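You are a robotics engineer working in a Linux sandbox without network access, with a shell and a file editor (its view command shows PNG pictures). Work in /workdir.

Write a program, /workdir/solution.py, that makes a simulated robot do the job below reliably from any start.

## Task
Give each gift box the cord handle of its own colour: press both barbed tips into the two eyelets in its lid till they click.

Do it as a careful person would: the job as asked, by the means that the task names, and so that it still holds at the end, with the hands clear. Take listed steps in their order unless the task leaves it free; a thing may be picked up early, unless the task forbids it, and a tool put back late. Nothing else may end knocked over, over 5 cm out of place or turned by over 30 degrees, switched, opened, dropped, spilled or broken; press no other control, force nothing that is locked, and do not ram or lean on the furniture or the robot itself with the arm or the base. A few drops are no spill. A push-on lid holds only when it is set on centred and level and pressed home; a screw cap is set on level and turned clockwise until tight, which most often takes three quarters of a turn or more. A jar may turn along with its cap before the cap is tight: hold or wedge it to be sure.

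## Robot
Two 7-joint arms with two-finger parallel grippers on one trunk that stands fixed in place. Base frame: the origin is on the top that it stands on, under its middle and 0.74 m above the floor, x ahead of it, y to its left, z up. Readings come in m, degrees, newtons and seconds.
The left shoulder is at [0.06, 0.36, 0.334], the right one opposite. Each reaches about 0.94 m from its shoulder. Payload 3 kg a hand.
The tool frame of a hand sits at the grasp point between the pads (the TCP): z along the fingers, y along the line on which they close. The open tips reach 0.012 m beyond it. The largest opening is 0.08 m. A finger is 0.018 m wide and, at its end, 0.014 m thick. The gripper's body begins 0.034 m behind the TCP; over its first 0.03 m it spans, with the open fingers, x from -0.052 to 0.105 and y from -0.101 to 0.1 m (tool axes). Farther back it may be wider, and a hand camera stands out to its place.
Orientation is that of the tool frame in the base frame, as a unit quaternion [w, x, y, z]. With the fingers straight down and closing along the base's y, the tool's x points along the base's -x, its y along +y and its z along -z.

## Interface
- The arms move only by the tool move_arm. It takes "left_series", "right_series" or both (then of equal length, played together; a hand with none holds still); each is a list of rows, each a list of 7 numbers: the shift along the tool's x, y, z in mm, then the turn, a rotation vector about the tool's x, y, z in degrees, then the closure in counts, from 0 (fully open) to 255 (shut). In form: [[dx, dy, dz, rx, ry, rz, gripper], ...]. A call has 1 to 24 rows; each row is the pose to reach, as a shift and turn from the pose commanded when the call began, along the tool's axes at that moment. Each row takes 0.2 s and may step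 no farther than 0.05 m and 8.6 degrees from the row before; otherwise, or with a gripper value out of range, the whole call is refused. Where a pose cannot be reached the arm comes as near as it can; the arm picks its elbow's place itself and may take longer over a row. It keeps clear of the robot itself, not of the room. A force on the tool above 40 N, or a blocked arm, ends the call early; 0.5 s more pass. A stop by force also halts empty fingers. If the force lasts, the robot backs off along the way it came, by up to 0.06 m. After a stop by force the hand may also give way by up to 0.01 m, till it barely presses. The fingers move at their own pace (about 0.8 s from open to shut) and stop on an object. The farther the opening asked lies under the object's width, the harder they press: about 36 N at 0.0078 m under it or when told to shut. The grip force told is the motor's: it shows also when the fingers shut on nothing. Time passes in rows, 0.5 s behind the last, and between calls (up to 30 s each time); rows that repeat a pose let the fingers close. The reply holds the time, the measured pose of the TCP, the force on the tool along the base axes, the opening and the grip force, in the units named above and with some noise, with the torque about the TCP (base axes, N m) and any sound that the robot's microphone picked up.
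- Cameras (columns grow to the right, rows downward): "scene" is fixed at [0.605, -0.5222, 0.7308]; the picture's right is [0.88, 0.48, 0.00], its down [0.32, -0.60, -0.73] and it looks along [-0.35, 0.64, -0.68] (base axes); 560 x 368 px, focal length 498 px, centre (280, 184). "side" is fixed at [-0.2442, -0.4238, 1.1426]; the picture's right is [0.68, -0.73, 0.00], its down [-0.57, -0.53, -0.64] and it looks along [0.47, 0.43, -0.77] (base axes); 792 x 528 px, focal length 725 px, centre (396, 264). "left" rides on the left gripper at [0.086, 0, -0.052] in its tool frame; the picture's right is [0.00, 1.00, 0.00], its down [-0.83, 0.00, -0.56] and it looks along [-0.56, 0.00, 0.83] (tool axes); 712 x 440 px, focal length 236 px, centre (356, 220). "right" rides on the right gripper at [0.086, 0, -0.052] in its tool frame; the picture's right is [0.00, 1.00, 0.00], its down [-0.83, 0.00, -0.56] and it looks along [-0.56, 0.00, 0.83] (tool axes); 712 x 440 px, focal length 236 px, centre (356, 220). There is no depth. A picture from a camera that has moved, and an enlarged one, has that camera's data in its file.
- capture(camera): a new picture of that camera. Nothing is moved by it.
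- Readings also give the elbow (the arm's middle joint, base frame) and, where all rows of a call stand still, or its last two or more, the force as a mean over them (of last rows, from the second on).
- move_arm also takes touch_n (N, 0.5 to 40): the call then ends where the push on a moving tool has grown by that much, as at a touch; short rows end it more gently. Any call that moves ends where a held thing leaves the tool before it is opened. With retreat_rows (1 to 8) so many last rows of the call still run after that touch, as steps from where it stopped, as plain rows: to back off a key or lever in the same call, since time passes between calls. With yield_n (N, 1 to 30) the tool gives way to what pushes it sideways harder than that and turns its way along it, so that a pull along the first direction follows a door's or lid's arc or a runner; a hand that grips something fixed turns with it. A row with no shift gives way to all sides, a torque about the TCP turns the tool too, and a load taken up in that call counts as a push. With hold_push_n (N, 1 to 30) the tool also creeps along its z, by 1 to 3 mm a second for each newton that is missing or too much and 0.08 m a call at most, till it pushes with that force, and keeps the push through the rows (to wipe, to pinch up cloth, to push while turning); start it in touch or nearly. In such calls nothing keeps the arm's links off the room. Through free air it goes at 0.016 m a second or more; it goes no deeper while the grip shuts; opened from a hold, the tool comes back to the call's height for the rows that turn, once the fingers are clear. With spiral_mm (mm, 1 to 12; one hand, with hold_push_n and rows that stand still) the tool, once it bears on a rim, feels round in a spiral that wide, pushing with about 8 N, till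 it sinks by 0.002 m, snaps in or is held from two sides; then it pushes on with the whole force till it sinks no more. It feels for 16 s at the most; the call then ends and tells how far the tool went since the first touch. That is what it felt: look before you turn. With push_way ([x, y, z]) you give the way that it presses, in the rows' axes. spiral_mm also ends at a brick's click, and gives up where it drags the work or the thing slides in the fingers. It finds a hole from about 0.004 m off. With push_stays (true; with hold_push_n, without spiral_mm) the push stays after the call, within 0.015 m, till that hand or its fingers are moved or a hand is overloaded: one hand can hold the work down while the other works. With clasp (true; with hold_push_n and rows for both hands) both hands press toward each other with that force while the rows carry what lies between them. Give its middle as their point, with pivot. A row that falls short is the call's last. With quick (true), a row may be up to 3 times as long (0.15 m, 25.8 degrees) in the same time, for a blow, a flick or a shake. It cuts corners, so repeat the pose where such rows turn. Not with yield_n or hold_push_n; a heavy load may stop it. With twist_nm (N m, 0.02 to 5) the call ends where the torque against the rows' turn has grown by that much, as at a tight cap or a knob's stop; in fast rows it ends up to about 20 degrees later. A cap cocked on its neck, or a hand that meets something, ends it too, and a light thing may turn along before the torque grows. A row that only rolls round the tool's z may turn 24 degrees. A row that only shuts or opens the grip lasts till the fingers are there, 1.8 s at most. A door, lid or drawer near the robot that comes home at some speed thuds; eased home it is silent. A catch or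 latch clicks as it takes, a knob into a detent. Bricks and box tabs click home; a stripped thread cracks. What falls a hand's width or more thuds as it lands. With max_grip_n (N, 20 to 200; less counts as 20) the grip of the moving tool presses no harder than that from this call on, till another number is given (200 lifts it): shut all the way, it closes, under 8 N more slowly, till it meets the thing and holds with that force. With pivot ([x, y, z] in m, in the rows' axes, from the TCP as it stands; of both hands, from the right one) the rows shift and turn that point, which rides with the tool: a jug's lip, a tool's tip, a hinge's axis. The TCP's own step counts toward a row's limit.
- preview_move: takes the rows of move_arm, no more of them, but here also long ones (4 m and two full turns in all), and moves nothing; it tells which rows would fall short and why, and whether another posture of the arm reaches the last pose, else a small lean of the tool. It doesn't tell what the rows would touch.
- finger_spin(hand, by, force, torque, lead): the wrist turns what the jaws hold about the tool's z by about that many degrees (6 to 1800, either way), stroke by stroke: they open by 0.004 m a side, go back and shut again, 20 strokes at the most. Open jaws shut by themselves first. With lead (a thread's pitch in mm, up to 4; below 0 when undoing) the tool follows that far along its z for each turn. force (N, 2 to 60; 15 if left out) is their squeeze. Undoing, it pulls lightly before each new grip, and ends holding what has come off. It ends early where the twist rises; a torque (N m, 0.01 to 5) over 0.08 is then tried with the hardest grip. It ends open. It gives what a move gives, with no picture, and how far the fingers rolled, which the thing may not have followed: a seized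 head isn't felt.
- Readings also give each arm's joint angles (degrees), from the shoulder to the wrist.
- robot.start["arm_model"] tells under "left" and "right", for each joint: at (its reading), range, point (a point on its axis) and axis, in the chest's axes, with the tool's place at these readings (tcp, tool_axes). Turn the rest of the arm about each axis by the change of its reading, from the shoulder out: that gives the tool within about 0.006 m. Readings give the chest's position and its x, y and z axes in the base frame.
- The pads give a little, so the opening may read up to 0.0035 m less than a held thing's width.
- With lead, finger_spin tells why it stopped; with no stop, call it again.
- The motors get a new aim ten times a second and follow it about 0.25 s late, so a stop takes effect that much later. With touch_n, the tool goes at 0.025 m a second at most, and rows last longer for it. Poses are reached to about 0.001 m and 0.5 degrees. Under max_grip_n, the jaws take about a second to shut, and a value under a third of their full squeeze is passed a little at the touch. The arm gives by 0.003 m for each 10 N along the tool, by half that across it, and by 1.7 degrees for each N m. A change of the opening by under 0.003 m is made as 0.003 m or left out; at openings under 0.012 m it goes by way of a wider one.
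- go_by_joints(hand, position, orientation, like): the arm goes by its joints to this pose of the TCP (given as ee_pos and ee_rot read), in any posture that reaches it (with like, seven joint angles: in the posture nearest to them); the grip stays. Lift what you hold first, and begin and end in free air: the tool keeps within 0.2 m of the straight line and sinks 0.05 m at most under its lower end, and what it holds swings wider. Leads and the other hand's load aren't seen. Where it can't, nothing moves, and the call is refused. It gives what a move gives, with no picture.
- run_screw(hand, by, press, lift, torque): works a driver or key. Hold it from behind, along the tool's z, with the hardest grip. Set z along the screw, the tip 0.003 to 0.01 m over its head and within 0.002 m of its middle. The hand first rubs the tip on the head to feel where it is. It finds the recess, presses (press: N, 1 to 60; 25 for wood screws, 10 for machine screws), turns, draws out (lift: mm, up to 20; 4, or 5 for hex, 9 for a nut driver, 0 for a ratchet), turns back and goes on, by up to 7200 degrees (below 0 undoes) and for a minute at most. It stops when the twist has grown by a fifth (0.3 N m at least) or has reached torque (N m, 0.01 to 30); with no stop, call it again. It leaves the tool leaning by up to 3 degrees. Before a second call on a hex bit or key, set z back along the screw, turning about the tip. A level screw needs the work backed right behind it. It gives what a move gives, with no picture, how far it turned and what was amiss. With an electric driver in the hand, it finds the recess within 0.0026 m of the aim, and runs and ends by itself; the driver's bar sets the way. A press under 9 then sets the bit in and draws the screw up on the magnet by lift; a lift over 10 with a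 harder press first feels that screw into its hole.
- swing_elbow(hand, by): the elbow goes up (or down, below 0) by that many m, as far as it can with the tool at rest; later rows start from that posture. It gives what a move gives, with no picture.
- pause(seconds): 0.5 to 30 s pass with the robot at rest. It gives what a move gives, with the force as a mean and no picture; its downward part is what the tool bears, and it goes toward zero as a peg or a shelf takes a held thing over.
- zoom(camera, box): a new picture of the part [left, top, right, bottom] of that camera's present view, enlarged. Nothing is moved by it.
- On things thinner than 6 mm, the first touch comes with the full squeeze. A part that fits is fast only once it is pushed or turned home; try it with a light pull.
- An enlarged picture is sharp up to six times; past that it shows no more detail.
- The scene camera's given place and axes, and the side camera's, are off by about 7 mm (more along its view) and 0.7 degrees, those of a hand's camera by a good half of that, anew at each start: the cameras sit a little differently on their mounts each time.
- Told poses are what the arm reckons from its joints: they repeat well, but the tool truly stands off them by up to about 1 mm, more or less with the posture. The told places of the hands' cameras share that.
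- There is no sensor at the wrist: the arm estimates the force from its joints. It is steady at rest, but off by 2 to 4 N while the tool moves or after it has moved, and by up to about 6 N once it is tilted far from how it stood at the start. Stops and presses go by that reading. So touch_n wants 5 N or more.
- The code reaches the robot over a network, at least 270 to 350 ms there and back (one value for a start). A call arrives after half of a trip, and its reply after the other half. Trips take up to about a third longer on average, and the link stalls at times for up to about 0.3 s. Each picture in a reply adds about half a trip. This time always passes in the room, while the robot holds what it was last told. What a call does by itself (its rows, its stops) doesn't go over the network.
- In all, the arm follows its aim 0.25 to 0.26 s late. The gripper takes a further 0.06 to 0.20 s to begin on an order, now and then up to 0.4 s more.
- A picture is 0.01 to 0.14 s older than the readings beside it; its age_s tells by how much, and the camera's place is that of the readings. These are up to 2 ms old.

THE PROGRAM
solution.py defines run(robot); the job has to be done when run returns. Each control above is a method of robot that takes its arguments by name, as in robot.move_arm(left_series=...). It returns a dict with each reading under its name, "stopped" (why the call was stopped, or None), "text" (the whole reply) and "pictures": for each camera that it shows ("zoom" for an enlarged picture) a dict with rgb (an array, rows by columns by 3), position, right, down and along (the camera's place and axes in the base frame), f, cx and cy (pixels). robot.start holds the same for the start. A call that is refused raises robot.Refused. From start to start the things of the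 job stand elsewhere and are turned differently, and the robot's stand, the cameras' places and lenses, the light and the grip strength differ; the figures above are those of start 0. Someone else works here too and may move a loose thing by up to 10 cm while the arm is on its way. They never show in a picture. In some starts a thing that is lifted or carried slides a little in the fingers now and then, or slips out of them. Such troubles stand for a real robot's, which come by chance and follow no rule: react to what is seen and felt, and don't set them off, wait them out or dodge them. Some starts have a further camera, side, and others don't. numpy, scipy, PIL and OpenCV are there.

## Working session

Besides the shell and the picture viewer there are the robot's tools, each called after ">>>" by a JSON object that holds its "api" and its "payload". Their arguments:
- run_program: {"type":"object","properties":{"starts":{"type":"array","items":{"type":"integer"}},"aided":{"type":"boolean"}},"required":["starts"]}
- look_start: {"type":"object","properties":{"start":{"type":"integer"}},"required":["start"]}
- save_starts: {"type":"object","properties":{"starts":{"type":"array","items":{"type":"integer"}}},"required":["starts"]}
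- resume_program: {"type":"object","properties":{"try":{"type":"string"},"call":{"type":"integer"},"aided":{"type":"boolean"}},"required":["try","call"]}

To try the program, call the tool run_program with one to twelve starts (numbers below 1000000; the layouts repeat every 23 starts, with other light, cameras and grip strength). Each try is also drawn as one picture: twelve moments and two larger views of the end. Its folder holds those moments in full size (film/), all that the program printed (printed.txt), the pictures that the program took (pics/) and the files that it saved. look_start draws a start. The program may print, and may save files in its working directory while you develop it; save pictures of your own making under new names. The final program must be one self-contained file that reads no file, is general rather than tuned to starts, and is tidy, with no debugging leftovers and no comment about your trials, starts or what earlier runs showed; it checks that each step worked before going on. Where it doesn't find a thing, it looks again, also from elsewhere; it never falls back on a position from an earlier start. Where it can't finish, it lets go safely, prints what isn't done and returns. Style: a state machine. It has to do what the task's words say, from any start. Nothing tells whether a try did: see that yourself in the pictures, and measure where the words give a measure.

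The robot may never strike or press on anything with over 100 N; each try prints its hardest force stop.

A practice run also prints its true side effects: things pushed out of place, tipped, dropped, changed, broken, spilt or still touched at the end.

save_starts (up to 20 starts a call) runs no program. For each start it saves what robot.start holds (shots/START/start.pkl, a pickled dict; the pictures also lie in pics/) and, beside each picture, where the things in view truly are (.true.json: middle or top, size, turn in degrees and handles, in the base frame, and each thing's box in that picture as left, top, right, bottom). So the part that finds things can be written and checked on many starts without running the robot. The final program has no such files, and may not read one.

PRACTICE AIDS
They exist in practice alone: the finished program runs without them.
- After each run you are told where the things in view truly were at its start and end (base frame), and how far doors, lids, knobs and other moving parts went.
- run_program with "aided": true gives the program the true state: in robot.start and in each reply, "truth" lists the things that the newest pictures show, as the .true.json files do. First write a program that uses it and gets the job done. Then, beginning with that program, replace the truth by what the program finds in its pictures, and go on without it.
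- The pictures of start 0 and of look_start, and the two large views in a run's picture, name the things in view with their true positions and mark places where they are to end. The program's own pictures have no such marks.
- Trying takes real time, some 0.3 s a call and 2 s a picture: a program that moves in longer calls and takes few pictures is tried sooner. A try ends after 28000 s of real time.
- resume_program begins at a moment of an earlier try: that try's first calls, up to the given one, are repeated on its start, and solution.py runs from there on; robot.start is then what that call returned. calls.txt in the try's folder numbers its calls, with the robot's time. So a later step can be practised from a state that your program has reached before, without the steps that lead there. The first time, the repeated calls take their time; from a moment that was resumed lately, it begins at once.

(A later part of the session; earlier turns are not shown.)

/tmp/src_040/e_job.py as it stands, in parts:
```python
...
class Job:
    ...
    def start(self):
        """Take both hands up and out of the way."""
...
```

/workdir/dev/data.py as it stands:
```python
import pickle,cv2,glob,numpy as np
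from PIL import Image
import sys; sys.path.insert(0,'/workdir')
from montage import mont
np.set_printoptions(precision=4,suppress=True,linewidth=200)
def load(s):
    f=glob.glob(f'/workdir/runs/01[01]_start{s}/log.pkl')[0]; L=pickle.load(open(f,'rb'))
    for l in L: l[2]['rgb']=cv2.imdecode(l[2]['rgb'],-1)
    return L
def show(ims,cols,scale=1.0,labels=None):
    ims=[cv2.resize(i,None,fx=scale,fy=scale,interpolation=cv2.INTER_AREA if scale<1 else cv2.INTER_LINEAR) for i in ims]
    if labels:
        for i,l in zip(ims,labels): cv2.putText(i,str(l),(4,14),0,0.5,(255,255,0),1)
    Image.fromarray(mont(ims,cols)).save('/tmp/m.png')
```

View /workdir/runs/040_start235/film.png

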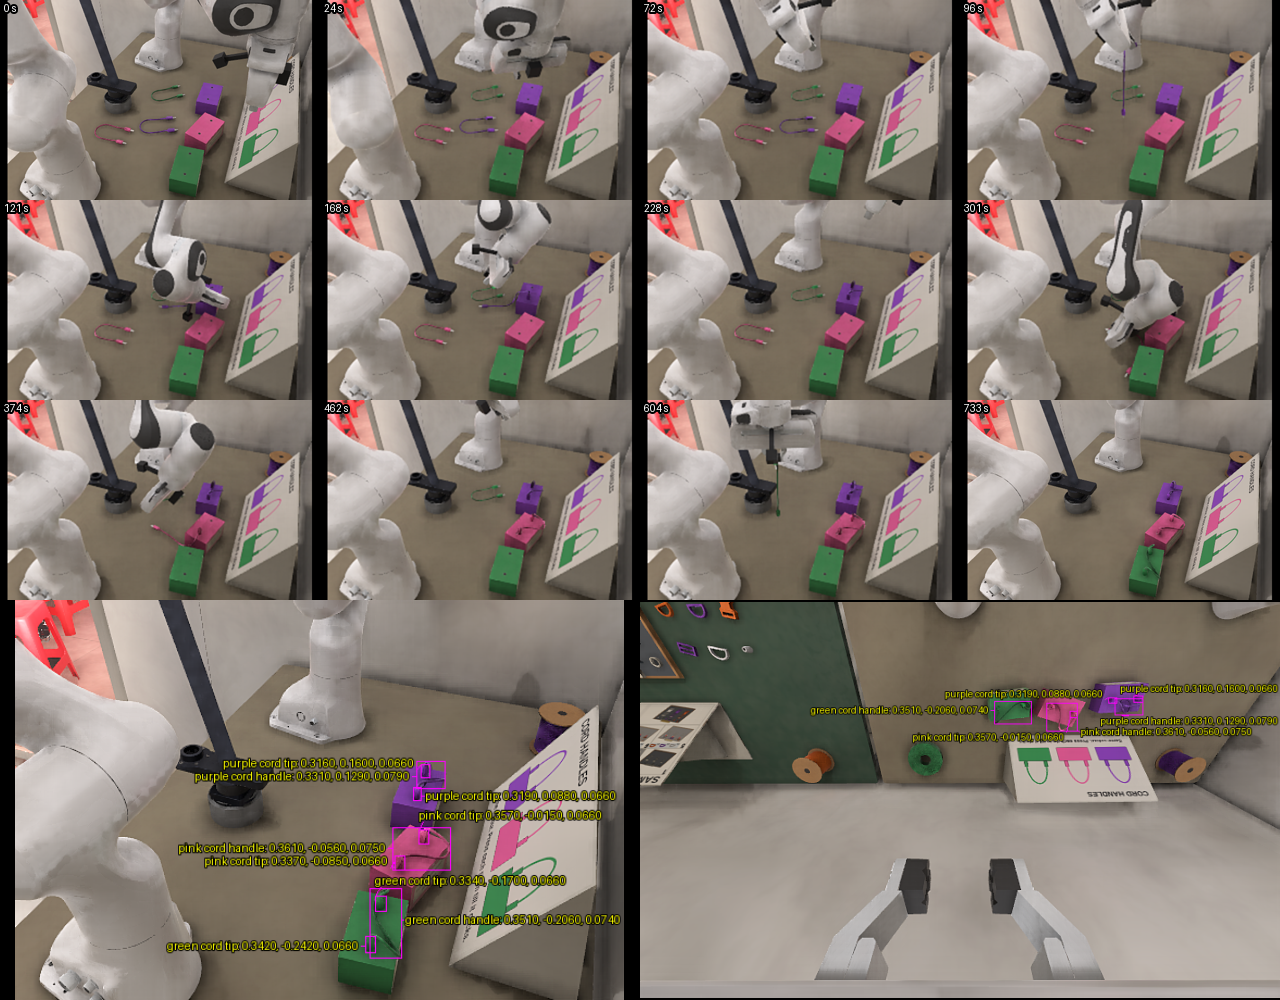

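```bash
cd /workdir && cat > dev/chk.py <<'EOF'
import sys,re,numpy as np
# lines: start | box x y angle | tip x y z | tip x y z
for line in open(sys.argv[1]):
    if not line.strip(): continue
    v=line.split(); s=v[0]; v=np.array(v[1:],float).reshape(3,7); worst=0
    for x,y,a,x1,y1,x2,y2 in v:
        d=0.036*np.array([np.cos(np.radians(a)),np.sin(np.radians(a))]); E=np.array([[x,y]+d,[x,y]-d]); T=np.array([[x1,y1],[x2,y2]])
        worst=max(worst,min(np.linalg.norm(E-T,axis=1).max(),np.linalg.norm(E-T[::-1],axis=1).max()))
    print(s,'farthest tip from its eyelet: %.1f mm'%(1000*worst))
EOF
cat > /tmp/e40.txt <<'EOF'
230 .449 .236 -78 .441 .271 .456 .201  .435 .044 -84 .439 .008 .432 .08  .445 -.124 -117 .461 -.092 .429 -.156
231 .422 .1 -62 .439 .068 .405 .132  .414 -.056 -79 .406 -.02 .421 -.091  .451 -.274 -104 .46 -.24 .442 -.31
232 .468 .207 -95 .471 .243 .464 .171  .43 .049 -108 .419 .014 .441 .083  .438 -.129 -106 .448 -.095 .428 -.164
233 .439 .229 -110 .427 .195 .452 .263  .416 .038 -120 .398 .006 .433 .069  .426 -.196 -94 .428 -.16 .423 -.232
234 .421 .095 -95 .424 .13 .418 .059  .431 -.077 -92 .432 -.041 .43 -.113  .432 -.234 -76 .441 -.269 .423 -.199
235 .317 .124 -87 .316 .16 .319 .088  .347 -.05 -106 .337 -.085 .357 -.015  .338 -.206 -83 .342 -.242 .334 -.17
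236 .449 .097 -68 .436 .13 .462 .063  .439 -.093 -71 .427 -.059 .451 -.128  .406 -.279 -93 .408 -.243 .404 -.315
237 .422 .166 -99 .417 .131 .428 .202  .456 .008 -94 .454 -.028 .459 .044  .429 -.172 -111 .416 -.206 .442 -.139
238 .352 .25 -96 .348 .214 .355 .285  .345 .085 -90 .345 .121 .346 .049  .328 -.054 -86 .33 -.09 .325 -.018
239 .45 .166 -116 .465 .198 .434 .133  .453 -.005 -93 .451 -.041 .455 .031  .421 -.229 -70 .433 -.263 .408 -.195
240 .446 .182 -118 .428 .15 .463 .214  .427 -.043 -113 .413 -.077 .441 -.01  .468 -.194 -94 .471 -.158 .466 -.23
241 .453 .222 -117 .436 .189 .469 .253  .46 .029 -94 .463 .065 .458 -.007  .447 -.123 -80 .441 -.087 .453 -.158
EOF
python dev/chk.py /tmp/e40.txt
```

```text
230 farthest tip from its eyelet: 0.8 mm
231 farthest tip from its eyelet: 1.3 mm
232 farthest tip from its eyelet: 0.9 mm
233 farthest tip from its eyelet: 1.0 mm
234 farthest tip from its eyelet: 0.9 mm
235 farthest tip from its eyelet: 0.9 mm
236 farthest tip from its eyelet: 1.0 mm
237 farthest tip from its eyelet: 0.8 mm
238 farthest tip from its eyelet: 1.1 mm
239 farthest tip from its eyelet: 0.9 mm
240 farthest tip from its eyelet: 1.1 mm
241 farthest tip from its eyelet: 1.1 mm
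```

>>> {"api": "run_program", "payload": {"starts": [242,243,244,245,246,247,248,249,250,251,252]}}

```text
start 242: the program ran to its end; ended at 627 s after 351 calls; force stops 1, the hardest at 40 N; side effects: none; picture: runs/041_start242/film.png
truly, at the start (base frame, m): purple cord handle middle [0.277, -0.117, 0.003]; purple cord tip middle [0.335, -0.112, 0.007], turned -86.0 degrees; purple cord tip middle [0.339, -0.171, 0.007], turned -86.0 degrees; pink cord handle middle [0.158, -0.179, 0.003]; pink cord tip middle [0.221, -0.137, 0.007], turned -80.0 degrees; pink cord tip middle [0.232, -0.196, 0.007], turned -80.0 degrees; green cord handle middle [0.184, 0.073, 0.003]; green cord tip middle [0.241, 0.124, 0.007], turned -72.0 degrees; green cord tip middle [0.26, 0.067, 0.007], turned -72.0 degrees; green gift box middle [0.433, -0.278, 0.03], turned -84.0 degrees; purple gift box middle [0.446, 0.076, 0.03], turned -81.0 degrees; handle chart middle [0.603, -0.107, 0.113], turned -87.0 degrees; pink gift box middle [0.427, -0.105, 0.03], turned -80.0 degrees; green webbing roll middle [0.625, -0.53, 0.013], turned -90.0 degrees; purple cord spool middle [0.635, 0.38, 0.045], turned -90.0 degrees
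truly, at the end (base frame, m): purple cord handle middle [0.479, 0.068, 0.064]; purple cord tip middle [0.452, 0.04, 0.066], turned 152.0 degrees; purple cord tip middle [0.44, 0.111, 0.067], turned 27.0 degrees; pink cord handle middle [0.443, -0.095, 0.07]; pink cord tip middle [0.421, -0.07, 0.066], turned 19.0 degrees; pink cord tip middle [0.434, -0.141, 0.066], turned 28.0 degrees; green cord handle middle [0.421, -0.304, 0.073]; green cord tip middle [0.429, -0.242, 0.066], turned 111.0 degrees; green cord tip middle [0.437, -0.314, 0.066], turned 54.0 degrees

start 243: the program ran to its end; ended at 631 s after 355 calls; force stops 0; side effects: none; picture: runs/041_start243/film.png
truly, at the start (base frame, m): purple cord handle middle [0.265, 0.043, 0.003]; purple cord tip middle [0.337, 0.083, 0.007], turned -107.0 degrees; purple cord tip middle [0.319, 0.026, 0.007], turned -107.0 degrees; pink cord handle middle [0.258, -0.054, 0.003]; pink cord tip middle [0.328, -0.024, 0.007], turned -91.0 degrees; pink cord tip middle [0.328, -0.084, 0.007], turned -91.0 degrees; green cord handle middle [0.143, 0.092, 0.003]; green cord tip middle [0.199, 0.143, 0.007], turned -71.0 degrees; green cord tip middle [0.218, 0.086, 0.007], turned -71.0 degrees; purple gift box middle [0.428, 0.214, 0.03], turned -86.0 degrees; handle chart middle [0.602, 0.053, 0.113], turned -89.0 degrees; purple cord spool middle [0.635, 0.48, 0.045], turned -90.0 degrees; green gift box middle [0.428, -0.127, 0.03], turned -118.0 degrees; green webbing roll middle [0.625, -0.43, 0.013], turned -90.0 degrees; pink gift box middle [0.453, 0.033, 0.03], turned -84.0 degrees
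truly, at the end (base frame, m): purple cord handle middle [0.421, 0.225, 0.077]; purple cord tip middle [0.43, 0.178, 0.066], turned 169.0 degrees; purple cord tip middle [0.426, 0.25, 0.066], turned 149.0 degrees; pink cord handle middle [0.469, 0.035, 0.075]; pink cord tip middle [0.457, -0.002, 0.066], turned 50.0 degrees; pink cord tip middle [0.449, 0.069, 0.066], turned -132.0 degrees; green cord handle middle [0.457, -0.133, 0.066]; green cord tip middle [0.411, -0.158, 0.066], turned -170.0 degrees; green cord tip middle [0.444, -0.095, 0.066], turned -27.0 degrees

start 244: the program ran to its end; ended at 682 s after 382 calls; force stops 0; side effects: none; picture: runs/041_start244/film.png
truly, at the start (base frame, m): purple cord handle middle [0.215, 0.026, 0.003]; purple cord tip middle [0.291, 0.024, 0.007], turned -115.0 degrees; purple cord tip middle [0.266, -0.031, 0.007], turned -115.0 degrees; pink cord handle middle [0.161, -0.075, 0.003]; pink cord tip middle [0.235, -0.092, 0.007], turned -126.0 degrees; pink cord tip middle [0.2, -0.14, 0.007], turned -126.0 degrees; green cord handle middle [0.174, 0.179, 0.003]; green cord tip middle [0.229, 0.232, 0.007], turned -69.0 degrees; green cord tip middle [0.25, 0.176, 0.007], turned -69.0 degrees; handle chart middle [0.567, 0.075, 0.113], turned -88.0 degrees; purple cord spool middle [0.585, 0.53, 0.045], turned -90.0 degrees; pink gift box middle [0.408, 0.079, 0.03], turned -105.0 degrees; green gift box middle [0.347, -0.12, 0.03], turned -83.0 degrees; purple gift box middle [0.382, 0.265, 0.03], turned -93.0 degrees; green webbing roll middle [0.575, -0.38, 0.013], turned -90.0 degrees
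truly, at the end (base frame, m): purple cord handle middle [0.414, 0.28, 0.064]; purple cord tip middle [0.38, 0.229, 0.066], turned -179.0 degrees; purple cord tip middle [0.384, 0.301, 0.066], turned 72.0 degrees; pink cord handle middle [0.424, 0.079, 0.074]; pink cord tip middle [0.398, 0.044, 0.066], turned 41.0 degrees; pink cord tip middle [0.417, 0.114, 0.066], turned 17.0 degrees; green cord handle middle [0.374, -0.11, 0.07]; green cord tip middle [0.343, -0.085, 0.066], turned 122.0 degrees; green cord tip middle [0.351, -0.156, 0.067], turned 142.0 degrees

start 245: the program ran to its end; ended at 666 s after 352 calls; force stops 0; side effects: none; picture: runs/041_start245/film.png
truly, at the start (base frame, m): purple cord handle middle [0.235, 0.057, 0.003]; purple cord tip middle [0.296, 0.113, 0.007], turned -95.0 degrees; purple cord tip middle [0.29, 0.053, 0.007], turned -95.0 degrees; pink cord handle middle [0.173, -0.1, 0.003]; pink cord tip middle [0.24, -0.063, 0.007], turned -84.0 degrees; pink cord tip middle [0.245, -0.123, 0.007], turned -84.0 degrees; green cord handle middle [0.15, 0.179, 0.003]; green cord tip middle [0.225, 0.184, 0.007], turned -109.0 degrees; green cord tip middle [0.205, 0.128, 0.007], turned -109.0 degrees; handle chart middle [0.602, -0.03, 0.113], turned -91.0 degrees; purple cord spool middle [0.635, 0.48, 0.045], turned -90.0 degrees; green gift box middle [0.435, -0.135, 0.03], turned -89.0 degrees; purple gift box middle [0.439, 0.232, 0.03], turned -100.0 degrees; pink gift box middle [0.418, 0.035, 0.03], turned -117.0 degrees; green webbing roll middle [0.625, -0.43, 0.013], turned -90.0 degrees
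truly, at the end (base frame, m): purple cord handle middle [0.472, 0.236, 0.063]; purple cord tip middle [0.433, 0.197, 0.066], turned 141.0 degrees; purple cord tip middle [0.445, 0.268, 0.066], turned -16.0 degrees; pink cord handle middle [0.411, 0.016, 0.074]; pink cord tip middle [0.434, 0.067, 0.066], turned 112.0 degrees; pink cord tip middle [0.402, 0.003, 0.066], turned 39.0 degrees; green cord handle middle [0.428, -0.158, 0.073]; green cord tip middle [0.434, -0.099, 0.066], turned 117.0 degrees; green cord tip middle [0.436, -0.171, 0.066], turned 72.0 degrees

start 246: the program ran to its end; ended at 709 s after 400 calls; force stops 0; side effects: none; picture: runs/041_start246/film.png
truly, at the start (base frame, m): purple cord handle middle [0.21, 0.098, 0.003]; purple cord tip middle [0.278, 0.131, 0.007], turned -87.0 degrees; purple cord tip middle [0.281, 0.071, 0.007], turned -87.0 degrees; pink cord handle middle [0.231, -0.028, 0.003]; pink cord tip middle [0.291, 0.017, 0.007], turned -77.0 degrees; pink cord tip middle [0.305, -0.041, 0.007], turned -77.0 degrees; green cord handle middle [0.211, 0.185, 0.003]; green cord tip middle [0.253, 0.248, 0.007], turned -58.0 degrees; green cord tip middle [0.286, 0.197, 0.007], turned -58.0 degrees; handle chart middle [0.621, 0.066, 0.113], turned -87.0 degrees; purple cord spool middle [0.635, 0.53, 0.045], turned -90.0 degrees; purple gift box middle [0.417, 0.258, 0.03], turned -74.0 degrees; pink gift box middle [0.45, 0.066, 0.03], turned -93.0 degrees; green gift box middle [0.4, -0.109, 0.03], turned -80.0 degrees
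truly, at the end (base frame, m): purple cord handle middle [0.431, 0.267, 0.077]; purple cord tip middle [0.407, 0.293, 0.066], turned 152.0 degrees; purple cord tip middle [0.427, 0.224, 0.066], turned 49.0 degrees; pink cord handle middle [0.467, 0.06, 0.075]; pink cord tip middle [0.452, 0.102, 0.066], turned 143.0 degrees; pink cord tip middle [0.448, 0.03, 0.066], turned 131.0 degrees; green cord handle middle [0.417, -0.091, 0.072]; green cord tip middle [0.394, -0.073, 0.066], turned 79.0 degrees; green cord tip middle [0.406, -0.144, 0.066], turned -169.0 degrees; pink gift box middle [0.45, 0.066, 0.03], turned -93.0 degrees; green gift box middle [0.4, -0.109, 0.03], turned -80.0 degrees; handle chart middle [0.621, 0.066, 0.113], turned -87.0 degrees

start 247: the program ran to its end; ended at 711 s after 372 calls; force stops 0; side effects: none; picture: runs/041_start247/film.png
truly, at the start (base frame, m): purple cord handle middle [0.25, -0.017, 0.003]; purple cord tip middle [0.315, 0.022, 0.007], turned -82.0 degrees; purple cord tip middle [0.323, -0.037, 0.007], turned -82.0 degrees; pink cord handle middle [0.125, -0.003, 0.003]; pink cord tip middle [0.2, 0.01, 0.007], turned -103.0 degrees; pink cord tip middle [0.186, -0.048, 0.007], turned -103.0 degrees; green cord handle middle [0.152, 0.22, 0.003]; green cord tip middle [0.222, 0.249, 0.007], turned -91.0 degrees; green cord tip middle [0.221, 0.189, 0.007], turned -91.0 degrees; handle chart middle [0.598, -0.044, 0.113], turned -82.0 degrees; purple cord spool middle [0.635, 0.53, 0.045], turned -90.0 degrees; purple gift box middle [0.424, 0.289, 0.03], turned -85.0 degrees; green gift box middle [0.408, -0.078, 0.03], turned -98.0 degrees; pink gift box middle [0.4, 0.107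, 0.03], turned -83.0 degrees
truly, at the end (base frame, m): purple cord handle middle [0.439, 0.295, 0.077]; purple cord tip middle [0.421, 0.325, 0.066], turned 141.0 degrees; purple cord tip middle [0.427, 0.253, 0.066], turned 47.0 degrees; pink cord handle middle [0.397, 0.108, 0.075]; pink cord tip middle [0.405, 0.072, 0.066], turned 97.0 degrees; pink cord tip middle [0.396, 0.143, 0.066], turned -63.0 degrees; green cord handle middle [0.383, -0.057, 0.067]; green cord tip middle [0.413, -0.042, 0.066], turned 61.0 degrees; green cord tip middle [0.403, -0.114, 0.066], turned 140.0 degrees

start 248: the program ran to its end; ended at 656 s after 380 calls; force stops 0; side effects: none; picture: runs/041_start248/film.png
truly, at the start (base frame, m): purple cord handle middle [0.235, -0.041, 0.003]; purple cord tip middle [0.301, -0.003, 0.007], turned -83.0 degrees; purple cord tip middle [0.308, -0.063, 0.007], turned -83.0 degrees; pink cord handle middle [0.234, -0.118, 0.003]; pink cord tip middle [0.31, -0.121, 0.007], turned -115.0 degrees; pink cord tip middle [0.284, -0.175, 0.007], turned -115.0 degrees; green cord handle middle [0.17, 0.115, 0.003]; green cord tip middle [0.238, 0.149, 0.007], turned -87.0 degrees; green cord tip middle [0.241, 0.089, 0.007], turned -87.0 degrees; handle chart middle [0.594, -0.047, 0.113], turned -95.0 degrees; green gift box middle [0.424, -0.196, 0.03], turned -101.0 degrees; purple gift box middle [0.412, 0.172, 0.03], turned -104.0 degrees; green webbing roll middle [0.625, -0.43, 0.013], turned -90.0 degrees; pink gift box middle [0.397, 0.009, 0.03], turned -84.0 degrees; purple cord spool middle [0.635, 0.48, 0.045], turned -90.0 degrees
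truly, at the end (base frame, m): purple cord handle middle [0.424, 0.166, 0.075]; purple cord tip middle [0.421, 0.208, 0.066], turned 139.0 degrees; purple cord tip middle [0.403, 0.138, 0.066], turned 30.0 degrees; pink cord handle middle [0.401, 0.012, 0.073]; pink cord tip middle [0.4, -0.027, 0.066], turned 92.0 degrees; pink cord tip middle [0.393, 0.044, 0.066], turned 127.0 degrees; green cord handle middle [0.455, -0.199, 0.062]; green cord tip middle [0.431, -0.161, 0.066], turned -179.0 degrees; green cord tip middle [0.418, -0.232, 0.066], turned 149.0 degrees

start 249: the program ran to its end; ended at 571 s after 331 calls; force stops 0; side effects: none; picture: runs/041_start249/film.png
truly, at the start (base frame, m): purple cord handle middle [0.265, -0.02, 0.003]; purple cord tip middle [0.325, 0.027, 0.006], turned -76.0 degrees; purple cord tip middle [0.34, -0.031, 0.006], turned -74.0 degrees; pink cord handle middle [0.218, -0.075, 0.003]; pink cord tip middle [0.295, -0.081, 0.006], turned -112.0 degrees; pink cord tip middle [0.264, -0.135, 0.006], turned -123.0 degrees; green cord handle middle [0.204, 0.214, 0.003]; green cord tip middle [0.279, 0.226, 0.007], turned -105.0 degrees; green cord tip middle [0.264, 0.168, 0.007], turned -105.0 degrees; purple cord spool middle [0.635, 0.53, 0.045], turned -90.0 degrees; handle chart middle [0.612, 0.044, 0.113], turned -91.0 degrees; green gift box middle [0.453, -0.134, 0.03], turned -82.0 degrees; purple gift box middle [0.455, 0.216, 0.03], turned -90.0 degrees; pink gift box middle [0.434, 0.047, 0.03], turned -96.0 degrees
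truly, at the end (base frame, m): purple cord handle middle [0.451, 0.231, 0.074]; purple cord tip middle [0.455, 0.252, 0.066], turned 108.0 degrees; purple cord tip middle [0.455, 0.18, 0.066], turned 18.0 degrees; pink cord handle middle [0.436, 0.042, 0.074]; pink cord tip middle [0.431, 0.011, 0.066], turned -145.0 degrees; pink cord tip middle [0.438, 0.083, 0.066], turned 52.0 degrees; green cord handle middle [0.447, -0.115, 0.076]; green cord tip middle [0.458, -0.169, 0.066], turned -161.0 degrees; green cord tip middle [0.448, -0.098, 0.066], turned 128.0 degrees

start 250: the program ran to its end; ended at 583 s after 331 calls; force stops 0; side effects: none; picture: runs/041_start250/film.png
truly, at the start (base frame, m): purple cord handle middle [0.203, -0.028, 0.003]; purple cord tip middle [0.274, -0.002, 0.007], turned -93.0 degrees; purple cord tip middle [0.27, -0.062, 0.007], turned -93.0 degrees; pink cord handle middle [0.202, -0.117, 0.003]; pink cord tip middle [0.278, -0.117, 0.007], turned -113.0 degrees; pink cord tip middle [0.254, -0.172, 0.007], turned -113.0 degrees; green cord handle middle [0.135, 0.1, 0.003]; green cord tip middle [0.21, 0.091, 0.007], turned -120.0 degrees; green cord tip middle [0.18, 0.039, 0.007], turned -120.0 degrees; handle chart middle [0.568, -0.012, 0.113], turned -93.0 degrees; green gift box middle [0.401, -0.259, 0.03], turned -75.0 degrees; pink gift box middle [0.407, -0.102, 0.03], turned -98.0 degrees; purple cord spool middle [0.585, 0.38, 0.045], turned -90.0 degrees; green webbing roll middle [0.575, -0.53, 0.013], turned -90.0 degrees; purple gift box middle [0.376, 0.093, 0.03], turned -75.0 degrees
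truly, at the end (base frame, m): purple cord handle middle [0.357, 0.088, 0.072]; purple cord tip middle [0.385, 0.059, 0.066], turned -131.0 degrees; purple cord tip middle [0.366, 0.128, 0.066], turned -35.0 degrees; pink cord handle middle [0.418, -0.112, 0.077]; pink cord tip middle [0.402, -0.138, 0.066], turned 29.0 degrees; pink cord tip middle [0.412, -0.066, 0.066], turned -63.0 degrees; green cord handle middle [0.432, -0.254, 0.063]; green cord tip middle [0.411, -0.293, 0.066], turned -137.0 degrees; green cord tip middle [0.392, -0.224, 0.066], turned 10.0 degrees

start 251: the program ran to its end; ended at 574 s after 333 calls; force stops 0; side effects: none; picture: runs/041_start251/film.png
truly, at the start (base frame, m): purple cord handle middle [0.242, -0.078, 0.003]; purple cord tip middle [0.317, -0.089, 0.007], turned -122.0 degrees; purple cord tip middle [0.286, -0.14, 0.007], turned -122.0 degrees; pink cord handle middle [0.239, -0.231, 0.003]; pink cord tip middle [0.314, -0.241, 0.007], turned -121.0 degrees; pink cord tip middle [0.284, -0.293, 0.007], turned -121.0 degrees; green cord handle middle [0.238, 0.013, 0.003]; green cord tip middle [0.311, 0.034, 0.007], turned -97.0 degrees; green cord tip middle [0.304, -0.026, 0.007], turned -97.0 degrees; green gift box middle [0.403, -0.24, 0.03], turned -96.0 degrees; handle chart middle [0.632, -0.072, 0.113], turned -90.0 degrees; purple gift box middle [0.467, 0.089, 0.03], turned -73.0 degrees; pink gift box middle [0.409, -0.086, 0.03], turned -72.0 degrees; purple cord spool middle [0.635, 0.38, 0.045], turned -90.0 degrees; green webbing roll middle [0.625, -0.53, 0.013], turned -90.0 degrees
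truly, at the end (base frame, m): purple cord handle middle [0.498, 0.094, 0.063]; purple cord tip middle [0.477, 0.055, 0.066], turned -174.0 degrees; purple cord tip middle [0.457, 0.124, 0.066], turned 14.0 degrees; pink cord handle middle [0.424, -0.086, 0.08]; pink cord tip middle [0.397, -0.052, 0.066], turned 23.0 degrees; pink cord tip middle [0.42, -0.12, 0.066], turned 81.0 degrees; green cord handle middle [0.431, -0.236, 0.067]; green cord tip middle [0.399, -0.276, 0.066], turned -128.0 degrees; green cord tip middle [0.407, -0.204, 0.066], turned -30.0 degrees

start 252: the program ran to its end; ended at 638 s after 372 calls; force stops 0; side effects: none; picture: runs/041_start252/film.png
truly, at the start (base frame, m): purple cord handle middle [0.206, 0.13, 0.003]; purple cord tip middle [0.281, 0.138, 0.007], turned -107.0 degrees; purple cord tip middle [0.264, 0.081, 0.007], turned -107.0 degrees; pink cord handle middle [0.185, 0.003, 0.003]; pink cord tip middle [0.258, 0.022, 0.007], turned -98.0 degrees; pink cord tip middle [0.25, -0.037, 0.007], turned -98.0 degrees; green cord handle middle [0.167, 0.22, 0.003]; green cord tip middle [0.235, 0.255, 0.007], turned -86.0 degrees; green cord tip middle [0.239, 0.195, 0.007], turned -86.0 degrees; handle chart middle [0.596, 0.135, 0.113], turned -91.0 degrees; purple gift box middle [0.421, 0.302, 0.03], turned -117.0 degrees; pink gift box middle [0.422, 0.102, 0.03], turned -92.0 degrees; green gift box middle [0.413, -0.098, 0.03], turned -107.0 degrees; purple cord spool middle [0.635, 0.58, 0.045], turned -90.0 degrees; green webbing roll middle [0.625, -0.33, 0.013], turned -90.0 degrees
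truly, at the end (base frame, m): purple cord handle middle [0.458, 0.304, 0.064]; purple cord tip middle [0.437, 0.335, 0.066], turned 177.0 degrees; purple cord tip middle [0.405, 0.271, 0.066], turned 150.0 degrees; pink cord handle middle [0.455, 0.105, 0.062]; pink cord tip middle [0.421, 0.066, 0.066], turned 151.0 degrees; pink cord tip middle [0.424, 0.137, 0.066], turned -28.0 degrees; green cord handle middle [0.446, -0.1, 0.065]; green cord tip middle [0.423, -0.064, 0.066], turned 62.0 degrees; green cord tip middle [0.403, -0.133, 0.066], turned 148.0 degrees
```

```bash
cd /workdir; cat runs/041_*/printed.txt; cat dev/pm.py; grep -v -E "move_arm$|go_by_joints$|zoom$|capture$|preview_move$" runs/041_start242/calls.txt | head; ls runs/041_start242/pics | head -8; ls runs/041_start242/pics | wc -l
cat > /tmp/e41.txt <<'EOF'
242 .446 .076 -81 .452 .04 .44 .111  .427 -.105 -80 .421 -.07 .434 -.141  .433 -.278 -84 .429 -.242 .437 -.314
243 .428 .214 -86 .43 .178 .426 .25  .453 .033 -84 .457 -.002 .449 .069  .428 -.127 -118 .411 -.158 .444 -.095
244 .382 .265 -93 .38 .229 .384 .301  .408 .079 -105 .398 .044 .417 .114  .347 -.12 -83 .343 -.085 .351 -.156
245 .439 .232 -100 .433 .197 .445 .268  .418 .035 -117 .434 .067 .402 .003  .435 -.135 -89 .434 -.099 .436 -.171
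246 .417 .258 -74 .407 .293 .427 .224  .45 .066 -93 .452 .102 .448 .03  .4 -.109 -80 .394 -.073 .406 -.144
247 .424 .289 -85 .421 .325 .427 .253  .4 .107 -83 .405 .072 .396 .143  .408 -.078 -98 .413 -.042 .403 -.114
248 .412 .172 -104 .421 .208 .403 .138  .397 .009 -84 .4 -.027 .393 .044  .424 -.196 -101 .431 -.161 .418 -.232
249 .455 .216 -90 .455 .252 .455 .18  .434 .047 -96 .431 .011 .438 .083  .453 -.134 -82 .458 -.169 .448 -.098
250 .376 .093 -75 .385 .059 .366 .128  .407 -.102 -98 .402 -.138 .412 -.066  .401 -.259 -75 .411 -.293 .392 -.224
251 .467 .089 -73 .477 .055 .457 .124  .409 -.086 -72 .397 -.052 .42 -.12  .403 -.24 -96 .399 -.276 .407 -.204
252 .421 .302 -117 .437 .335 .405 .271  .422 .102 -92 .421 .066 .424 .137  .413 -.098 -107 .423 -.064 .403 -.133
EOF
python dev/chk.py /tmp/e41.txt
```

```text
import sys,glob,cv2,os
sys.path.insert(0,'/workdir/dev')
from data import show
# pm.py run lo hi cols scale : the program's own pictures
F=sorted((int(os.path.basename(f).split('_')[0]),f) for f in glob.glob(f'/workdir/runs/{sys.argv[1]}/pics/*.png'))
F=[f for f in F if int(sys.argv[2])<=f[0]<=int(sys.argv[3])]
show([cv2.imread(f)[...,::-1].copy() for _,f in F],int(sys.argv[4]),float(sys.argv[5]),[os.path.basename(f) for _,f in F]); print(len(F))
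000_left.json
000_left.png
000_right.json
000_right.png
000_scene.json
000_scene.png
000_side.json
000_side.png
254
242 farthest tip from its eyelet: 0.9 mm
243 farthest tip from its eyelet: 0.9 mm
244 farthest tip from its eyelet: 0.8 mm
245 farthest tip from its eyelet: 0.6 mm
246 farthest tip from its eyelet: 0.6 mm
247 farthest tip from its eyelet: 1.0 mm
248 farthest tip from its eyelet: 1.1 mm
249 farthest tip from its eyelet: 0.8 mm
250 farthest tip from its eyelet: 1.0 mm
251 farthest tip from its eyelet: 0.9 mm
252 farthest tip from its eyelet: 1.2 mm
```

View /workdir/runs/041_start242/film.png

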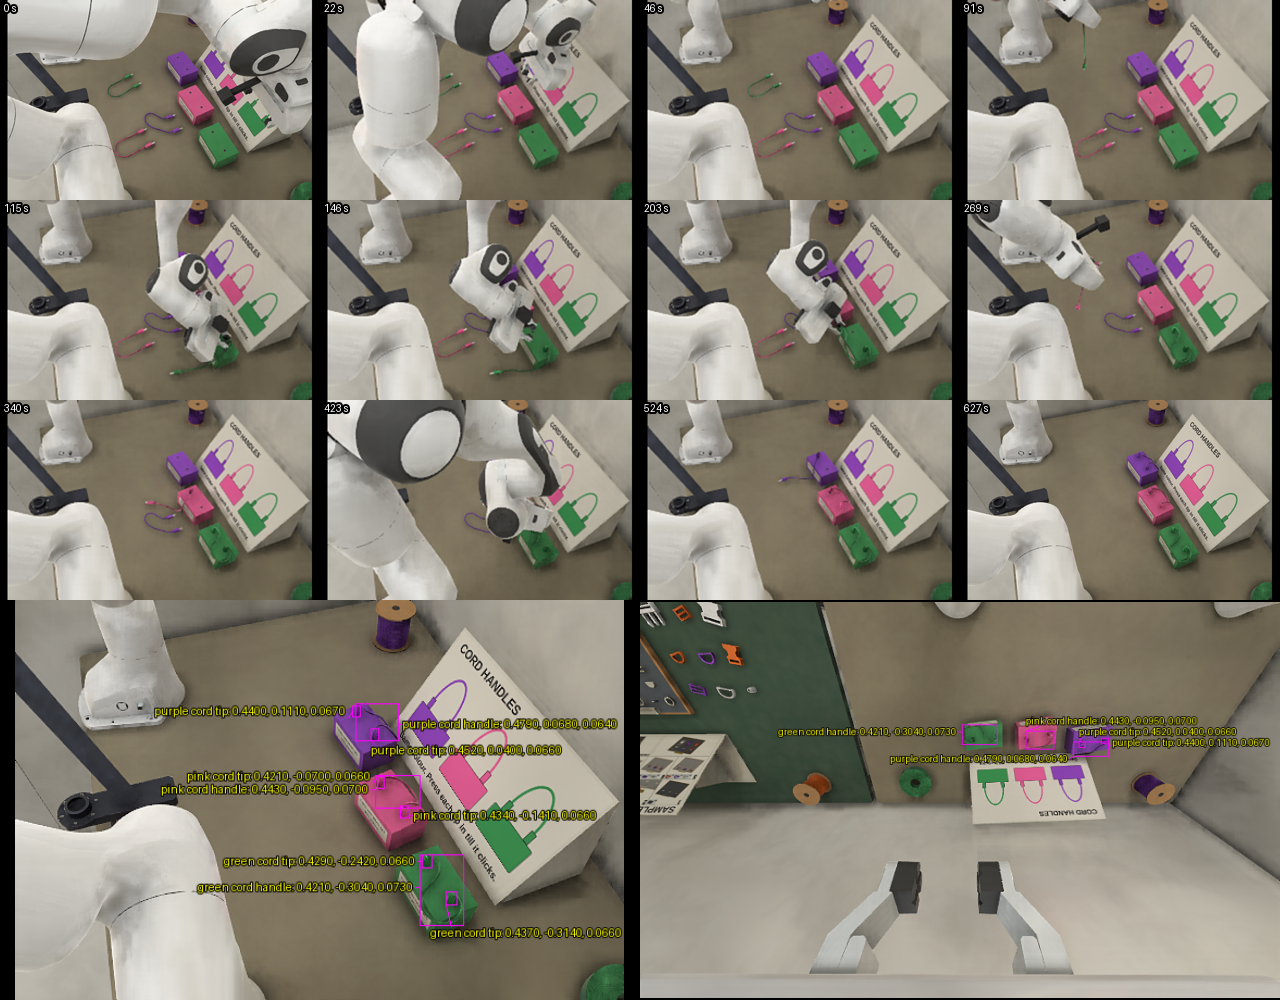

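```bash
cd /workdir && awk '{d=$2-p; p=$2; c=substr($4,1,1); if(c=="m")c="m"; printf "%s%s:%.1f ", ($1%10==0? "\n#"$1" ":""), c, d}' runs/041_start242/calls.txt; echo; cat dev/mkres.py | head -40
```

```text
m:1.5 m:1.7 g:2.2 g:2.3 g:2.4 z:0.4 g:1.4 z:0.4 g:3.1 
#10 c:0.4 g:3.3 c:0.3 g:2.2 c:0.4 g:2.5 c:0.5 g:3.4 g:2.5 z:0.3 
#20 g:2.9 c:0.4 g:2.4 c:0.4 g:2.6 c:0.5 g:2.2 c:0.4 g:2.7 z:0.4 
#30 g:26.9 p:0.4 m:2.3 z:0.4 c:0.6 z:0.6 m:1.8 z:0.4 m:2.6 m:1.7 
#40 m:1.0 z:0.4 m:5.3 z:0.4 z:0.9 c:0.5 g:4.1 g:1.6 g:1.8 g:2.2 
#50 p:0.4 z:0.4 z:2.7 c:0.5 m:1.9 m:1.7 z:0.4 m:1.9 m:1.7 m:1.2 
#60 z:0.5 z:2.8 m:4.7 z:0.4 m:3.5 z:0.4 m:3.6 m:1.3 m:1.3 m:1.2 
#70 m:1.3 m:1.3 m:1.3 m:1.3 m:1.2 m:1.3 m:2.1 m:2.1 m:1.4 g:4.3 
#80 z:0.4 g:17.7 p:0.4 m:1.0 z:0.4 c:0.6 z:0.6 m:1.7 z:0.4 m:2.6 
#90 m:1.7 m:1.2 z:0.4 m:3.7 z:0.5 z:2.7 c:0.6 g:3.5 g:3.0 p:0.5 
#100 z:0.3 z:2.8 c:0.6 z:0.6 m:1.5 m:1.5 m:1.5 z:0.4 z:0.9 m:4.7 
#110 z:0.4 m:1.6 z:0.4 m:1.9 m:1.3 m:1.3 m:1.2 m:1.3 m:1.3 m:1.4 
#120 m:1.2 m:1.3 m:1.7 m:2.1 m:1.4 g:2.9 g:2.8 z:0.4 g:16.9 p:0.4 
#130 m:2.2 z:0.5 c:0.6 z:0.7 m:1.7 z:0.4 m:2.6 m:1.9 m:1.1 z:0.4 
#140 m:3.2 z:0.4 z:2.8 c:0.6 g:6.1 p:0.4 z:0.4 z:2.7 c:0.6 z:0.6 
#150 m:1.9 m:1.5 m:1.5 m:1.5 m:1.2 z:0.4 z:2.8 m:4.8 z:0.4 m:3.5 
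#160 z:0.4 m:3.8 m:1.3 m:1.3 m:1.3 m:1.2 m:1.3 m:1.4 m:1.3 m:1.3 
#170 m:1.7 m:2.1 m:1.3 g:5.6 z:0.3 g:11.6 g:3.1 p:0.4 m:1.1 z:0.5 
#180 c:0.5 z:0.7 m:1.8 z:0.4 m:2.5 m:1.8 m:1.1 z:0.4 m:2.0 z:0.4 
#190 z:0.9 c:0.6 g:7.2 p:0.3 m:1.8 m:1.9 m:1.7 m:1.9 z:0.4 m:1.7 
#200 m:1.7 m:1.1 z:0.4 m:2.0 z:0.4 z:0.9 c:0.6 g:3.9 g:3.2 p:0.4 
#210 z:0.4 z:0.9 c:0.5 z:0.7 m:1.7 m:1.5 m:1.4 z:0.4 z:2.8 m:4.7 
#220 z:0.4 m:1.6 z:0.4 m:1.9 m:1.3 m:1.3 m:1.3 m:1.3 m:1.2 m:1.3 
#230 m:1.4 m:1.2 m:1.7 m:2.0 m:1.3 g:5.3 z:0.4 g:9.7 g:3.2 p:0.5 
#240 m:2.3 z:0.3 c:0.6 z:0.7 m:1.7 z:0.4 m:2.5 m:1.8 m:1.1 z:0.4 
#250 m:5.1 z:0.4 z:0.9 c:0.6 g:6.4 p:0.4 z:0.4 z:2.4 c:0.6 z:0.6 
#260 m:1.9 m:1.7 m:1.5 m:1.5 m:1.3 z:0.4 z:2.4 m:4.7 z:0.4 m:1.7 
#270 z:0.4 m:3.4 m:1.3 m:1.3 m:1.3 m:1.3 m:1.3 m:1.3 m:1.3 m:1.3 
#280 m:1.4 m:1.4 m:1.6 m:2.1 m:1.3 g:5.2 z:0.4 g:5.3 g:3.2 p:0.4 
#290 m:1.1 z:0.4 c:0.5 z:0.9 m:2.0 z:0.4 m:2.6 m:1.8 m:1.3 z:0.4 
#300 m:3.8 z:0.4 z:2.8 c:0.5 g:8.8 p:0.4 m:1.7 m:1.9 m:1.7 m:2.3 
#310 z:0.4 m:1.6 m:1.7 m:1.0 z:0.4 m:2.2 z:0.3 z:0.9 c:0.6 g:3.5 
#320 g:3.2 p:0.4 z:0.3 z:2.9 c:0.6 z:0.6 m:1.7 m:1.5 m:1.3 z:0.4 
#330 z:2.4 m:4.7 z:0.4 m:3.2 z:0.5 m:1.8 m:1.3 m:1.3 m:1.3 m:1.2 
#340 m:1.3 m:1.3 m:1.3 m:1.3 m:1.9 m:2.2 m:1.3 g:3.4 g:2.0 g:2.0 
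#350 g:2.0 
import sys,pickle,base64,zlib,re,numpy as np
# mkres.py stop_after_surveys run:n:state ... -> /tmp/res.py, which restores the job's state at these moments
cases={}
for a in sys.argv[2:]:
    run,n,state=a.split(':'); ws,start=pickle.load(open(f'/workdir/runs/{run}/worlds.pkl','rb')); w=ws[int(n),state]
    t=float(re.search(r'^%s @([\d.]+) #%s$'%(state,n),open(f'/workdir/runs/{run}/log.txt').read(),re.M)[1])
    small={k:start[k] for k in('arm_model','chest position')}; small['lens']={s:(start['pictures'][s]['f'],start['pictures'][s]['rgb'].shape) for s in('left','right')}
    cases[a]=(t,state,w,small)
    rows=[l.split() for l in open(f'/workdir/runs/{run}/calls.txt')]
    print(a,'-> call',[r[0] for r in rows if len(r)>1 and r[0].isdigit() and abs(float(r[1])-t)<0.06][:1],'+',[r[0]+r[3] for r in rows if len(r)>1 and r[0].isdigit() and t<float(r[1])<t+1])
open('/tmp/res.py','w').write('''
import base64, zlib
CASES = pickle.loads(zlib.decompress(base64.b64decode(%r)))
STOP_AFTER = %s
def hook(spy, cur, log, seq):
    now = spy.start
    name, (t, state, w, small) = min(CASES.items(), key=lambda c: np.abs(np.array(now[c[1][2]['side'] + '_joint angles']) - c[1][2]['joints']).max())
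    print('case', name); spy.n = int(name.split(':')[1])
    spy.start = {**now, **small, 'pictures': {s: dict(f=f, rgb=np.zeros(shape, np.uint8)) for s, (f, shape) in small['lens'].items()}}
    def start(job):
        W = job.world; W.boxes = [Box(*b) for b in w['boxes']]; W.chart_foot = w['foot']
        W.tips = [Tip(W.boxes[t[0]], *t[1:]) for t in w['tips']]; W.cords = {W.boxes[k]: c for k, c in w['cords'].items()}
        for arm, m in zip(job.arms, w['mounts']): arm.mount, arm.parked = m, arm.side != w['side']; arm.set_opening(OPENING)
        job.arm = job.arms[w['side'] == 'left']; cur['job'] = job
        if state != 'choose':
            job.arm.set_opening(0.0); job.hold = Hold(*w['hold']); job.tip = Tip(W.boxes[w['box']], np.zeros(3), 0.0); job.taken_at = at_height(job.arm.pose, 0.016)
        return getattr(job, state)
    Job.start = start
    survey = Job.survey
    def last(job):
        if not job.open_boxes: seq.append('survey'); job.overview(*VIEWPOINTS[0]); return None
        nxt = survey(job)
        return nxt if seq.count('survey') < STOP_AFTER else None
    last.__name__ = 'survey'; Job.survey = last
''' % (base64.b64encode(zlib.compress(pickle.dumps(cases))).decode(), sys.argv[1]))
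```

```bash
cd /workdir && cat > solution.py <<'EOF'
import numpy as np
def run(robot):
    print(robot.start.get("stopped"), robot.start.get("text", "")[:900])
    p = robot.capture(camera="scene")["pictures"]["scene"]
    for tip in ((0.44, 0.111, 0.064), (0.452, 0.04, 0.064)):
        d = np.array(tip) - p["position"]
        u, v = p["cx"] + p["f"] * (d @ p["right"]) / (d @ p["along"]), p["cy"] + p["f"] * (d @ p["down"]) / (d @ p["along"])
        r = robot.zoom(camera="scene", box=[int(u - 45), int(v - 30), int(u + 45), int(v + 30)])
    for t in r.get("truth", []):
        if "tip" in str(t): print(t)
EOF
```

```text
(no output)
```

>>> {"api": "resume_program", "payload": {"try": "041_start242", "call": 346, "aided": true}}

```text
start 242: the program ran to its end; ended at 619 s after 3 calls; force stops 1, the hardest at 40 N; side effects: none; picture: runs/042_start242/film.png
truly, at the start (base frame, m): purple cord handle middle [0.277, -0.117, 0.003]; purple cord tip middle [0.335, -0.112, 0.007], turned -86.0 degrees; purple cord tip middle [0.339, -0.171, 0.007], turned -86.0 degrees; pink cord handle middle [0.158, -0.179, 0.003]; pink cord tip middle [0.221, -0.137, 0.007], turned -80.0 degrees; pink cord tip middle [0.232, -0.196, 0.007], turned -80.0 degrees; green cord handle middle [0.184, 0.073, 0.003]; green cord tip middle [0.241, 0.124, 0.007], turned -72.0 degrees; green cord tip middle [0.26, 0.067, 0.007], turned -72.0 degrees; green gift box middle [0.433, -0.278, 0.03], turned -84.0 degrees; purple gift box middle [0.446, 0.076, 0.03], turned -81.0 degrees; handle chart middle [0.603, -0.107, 0.113], turned -87.0 degrees; pink gift box middle [0.427, -0.105, 0.03], turned -80.0 degrees; green webbing roll middle [0.625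, -0.53, 0.013], turned -90.0 degrees; purple cord spool middle [0.635, 0.38, 0.045], turned -90.0 degrees
truly, at the end (base frame, m): purple cord handle middle [0.479, 0.068, 0.065]; purple cord tip middle [0.452, 0.041, 0.066], turned 152.0 degrees; purple cord tip middle [0.44, 0.112, 0.066], turned 21.0 degrees; pink cord handle middle [0.443, -0.095, 0.07]; pink cord tip middle [0.421, -0.07, 0.066], turned 19.0 degrees; pink cord tip middle [0.434, -0.141, 0.066], turned 28.0 degrees; green cord handle middle [0.421, -0.304, 0.073]; green cord tip middle [0.429, -0.242, 0.066], turned 111.0 degrees; green cord tip middle [0.437, -0.314, 0.066], turned 54.0 degrees; purple gift box middle [0.446, 0.076, 0.03], turned -80.0 degrees; pink gift box middle [0.427, -0.105, 0.03], turned -80.0 degrees; handle chart middle [0.603, -0.107, 0.113], turned -87.0 degrees; green gift box middle [0.433, -0.278, 0.03], turned -84.0 degrees
None time_s: 616.7
left_ee_pos: [0.2992, 0.3599, 0.6855]
left_ee_rot: [0.0, 0.002, 1.0, -0.001]
left_wrist_force: [-0.1, -0.1, -2.1]
left_ft_torque: [0.17, 0.06, 0.17]
left_gripper_width: 0.0278
left_gripper_force: 0.1
left_joint angles: [0.1, -40.0, -0.1, 100.0, 0.1, 120.0, -0.1]
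left_elbow: [-0.0801, 0.36, 0.629]
right_ee_pos: [0.4118, 0.0061, 0.2002]
right_ee_rot: [0.372, -0.313, 0.863, 0.136]
right_wrist_force: [-2.3, 0.1, 0.2]
right_ft_torque: [-0.09, 0.1, -0.06]
right_gripper_width: 0.0278
right_gripper_force: 0.1
right_joint angles: [-49.7, 52.7, 87.8, 147.9, -128.5, 41.6, 92.1]
right_elbow: [0.287, -0.4998, 0.5231]
right joints allow a turn about the tool's z of: [50.0, -360.0]
chest position: [0.0, -0.0002, 0.334]
chest axes: [[1.0, 0.0, 0.0], [0.0, 1.0, 0.0], [0.0, 0.0, 1.0]]
stops so far: 1, the hardest at 40 N
{'name': 'purple cord tip', 'centre': [0.452, 0.041, 0.066], 'size': [0.013, 0.013, 0.036], 'yaw': 152.0, 'tilt': 0, 'foot_top_z': [0.048, 0.084]}
{'name': 'purple cord tip', 'centre': [0.44, 0.112, 0.066], 'size': [0.013, 0.013, 0.036], 'yaw': 21.0, 'tilt': 0, 'foot_top_z': [0.048, 0.084]}
{'name': 'pink cord tip', 'centre': [0.421, -0.07, 0.066], 'size': [0.013, 0.013, 0.036], 'yaw': 19.0, 'tilt': 1, 'foot_top_z': [0.048, 0.085]}
{'name': 'pink cord tip', 'centre': [0.434, -0.141, 0.066], 'size': [0.013, 0.013, 0.036], 'yaw': 28.0, 'tilt': 1, 'foot_top_z': [0.048, 0.084]}
{'name': 'green cord tip', 'centre': [0.429, -0.242, 0.066], 'size': [0.013, 0.013, 0.036], 'yaw': 111.0, 'tilt': 0, 'foot_top_z': [0.048, 0.084]}
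{'name': 'green cord tip', 'centre': [0.437, -0.314, 0.066], 'size': [0.013, 0.013, 0.036], 'yaw': 54.0, 'tilt': 0, 'foot_top_z': [0.048, 0.084]}
```

```bash
cd /workdir && cat > solution.py <<'EOF'
def run(robot):
    print(robot.start.get("stopped"), [l for l in robot.start.get("text", "").split("\n") if "stop" in l or "ee_pos" in l or "joint angles" in l])
EOF
```

```text
(no output)
```

>>> {"api": "resume_program", "payload": {"try": "041_start242", "call": 126}}

```text
start 242: the program ran to its end; ended at 236 s after 0 calls; force stops 0; side effects: none; picture: runs/043_start242/film.png
truly, at the start (base frame, m): purple cord handle middle [0.277, -0.117, 0.003]; purple cord tip middle [0.335, -0.112, 0.007], turned -86.0 degrees; purple cord tip middle [0.339, -0.171, 0.007], turned -86.0 degrees; pink cord handle middle [0.158, -0.179, 0.003]; pink cord tip middle [0.221, -0.137, 0.007], turned -80.0 degrees; pink cord tip middle [0.232, -0.196, 0.007], turned -80.0 degrees; green cord handle middle [0.184, 0.073, 0.003]; green cord tip middle [0.241, 0.124, 0.007], turned -72.0 degrees; green cord tip middle [0.26, 0.067, 0.007], turned -72.0 degrees; green gift box middle [0.433, -0.278, 0.03], turned -84.0 degrees; purple gift box middle [0.446, 0.076, 0.03], turned -81.0 degrees; handle chart middle [0.603, -0.107, 0.113], turned -87.0 degrees; pink gift box middle [0.427, -0.105, 0.03], turned -80.0 degrees; green webbing roll middle [0.625, -0.53, 0.013], turned -90.0 degrees; purple cord spool middle [0.635, 0.38, 0.045], turned -90.0 degrees
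truly, at the end (base frame, m): purple cord handle middle [0.277, -0.117, 0.003]; purple cord tip middle [0.335, -0.112, 0.007], turned -86.0 degrees; purple cord tip middle [0.339, -0.171, 0.007], turned -86.0 degrees; pink cord handle middle [0.158, -0.179, 0.003]; pink cord tip middle [0.221, -0.137, 0.007], turned -80.0 degrees; pink cord tip middle [0.232, -0.196, 0.007], turned -80.0 degrees; green cord handle middle [0.421, -0.304, 0.073]; green cord tip middle [0.429, -0.242, 0.066], turned 111.0 degrees; green cord tip middle [0.437, -0.314, 0.066], turned 54.0 degrees; purple gift box middle [0.446, 0.076, 0.03], turned -81.0 degrees; pink gift box middle [0.427, -0.105, 0.03], turned -80.0 degrees; handle chart middle [0.603, -0.107, 0.113], turned -87.0 degrees
None ['left_ee_pos: [0.3631, -0.0002, 0.4214]', 'left_joint angles: [42.1, -7.2, 1.7, 112.2, 13.9, 89.8, 41.8]', 'right_ee_pos: [0.2992, -0.3602, 0.6854]', 'right_joint angles: [0.3, -40.1, -0.2, 100.2, 0.0, 119.9, 0.2]']
```

>>> {"api": "resume_program", "payload": {"try": "041_start242", "call": 236}}

```text
start 242: the program ran to its end; ended at 430 s after 0 calls; force stops 0; side effects: none; picture: runs/044_start242/film.png
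truly, at the start (base frame, m): purple cord handle middle [0.277, -0.117, 0.003]; purple cord tip middle [0.335, -0.112, 0.007], turned -86.0 degrees; purple cord tip middle [0.339, -0.171, 0.007], turned -86.0 degrees; pink cord handle middle [0.158, -0.179, 0.003]; pink cord tip middle [0.221, -0.137, 0.007], turned -80.0 degrees; pink cord tip middle [0.232, -0.196, 0.007], turned -80.0 degrees; green cord handle middle [0.184, 0.073, 0.003]; green cord tip middle [0.241, 0.124, 0.007], turned -72.0 degrees; green cord tip middle [0.26, 0.067, 0.007], turned -72.0 degrees; green gift box middle [0.433, -0.278, 0.03], turned -84.0 degrees; purple gift box middle [0.446, 0.076, 0.03], turned -81.0 degrees; handle chart middle [0.603, -0.107, 0.113], turned -87.0 degrees; pink gift box middle [0.427, -0.105, 0.03], turned -80.0 degrees; green webbing roll middle [0.625, -0.53, 0.013], turned -90.0 degrees; purple cord spool middle [0.635, 0.38, 0.045], turned -90.0 degrees
truly, at the end (base frame, m): purple cord handle middle [0.277, -0.117, 0.003]; purple cord tip middle [0.335, -0.112, 0.007], turned -86.0 degrees; purple cord tip middle [0.339, -0.171, 0.007], turned -86.0 degrees; pink cord handle middle [0.443, -0.095, 0.07]; pink cord tip middle [0.421, -0.07, 0.066], turned 19.0 degrees; pink cord tip middle [0.434, -0.141, 0.066], turned 28.0 degrees; green cord handle middle [0.421, -0.304, 0.073]; green cord tip middle [0.429, -0.242, 0.066], turned 111.0 degrees; green cord tip middle [0.437, -0.314, 0.066], turned 54.0 degrees; purple gift box middle [0.446, 0.076, 0.03], turned -81.0 degrees; pink gift box middle [0.427, -0.105, 0.03], turned -80.0 degrees; handle chart middle [0.603, -0.107, 0.113], turned -87.0 degrees
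None []
```

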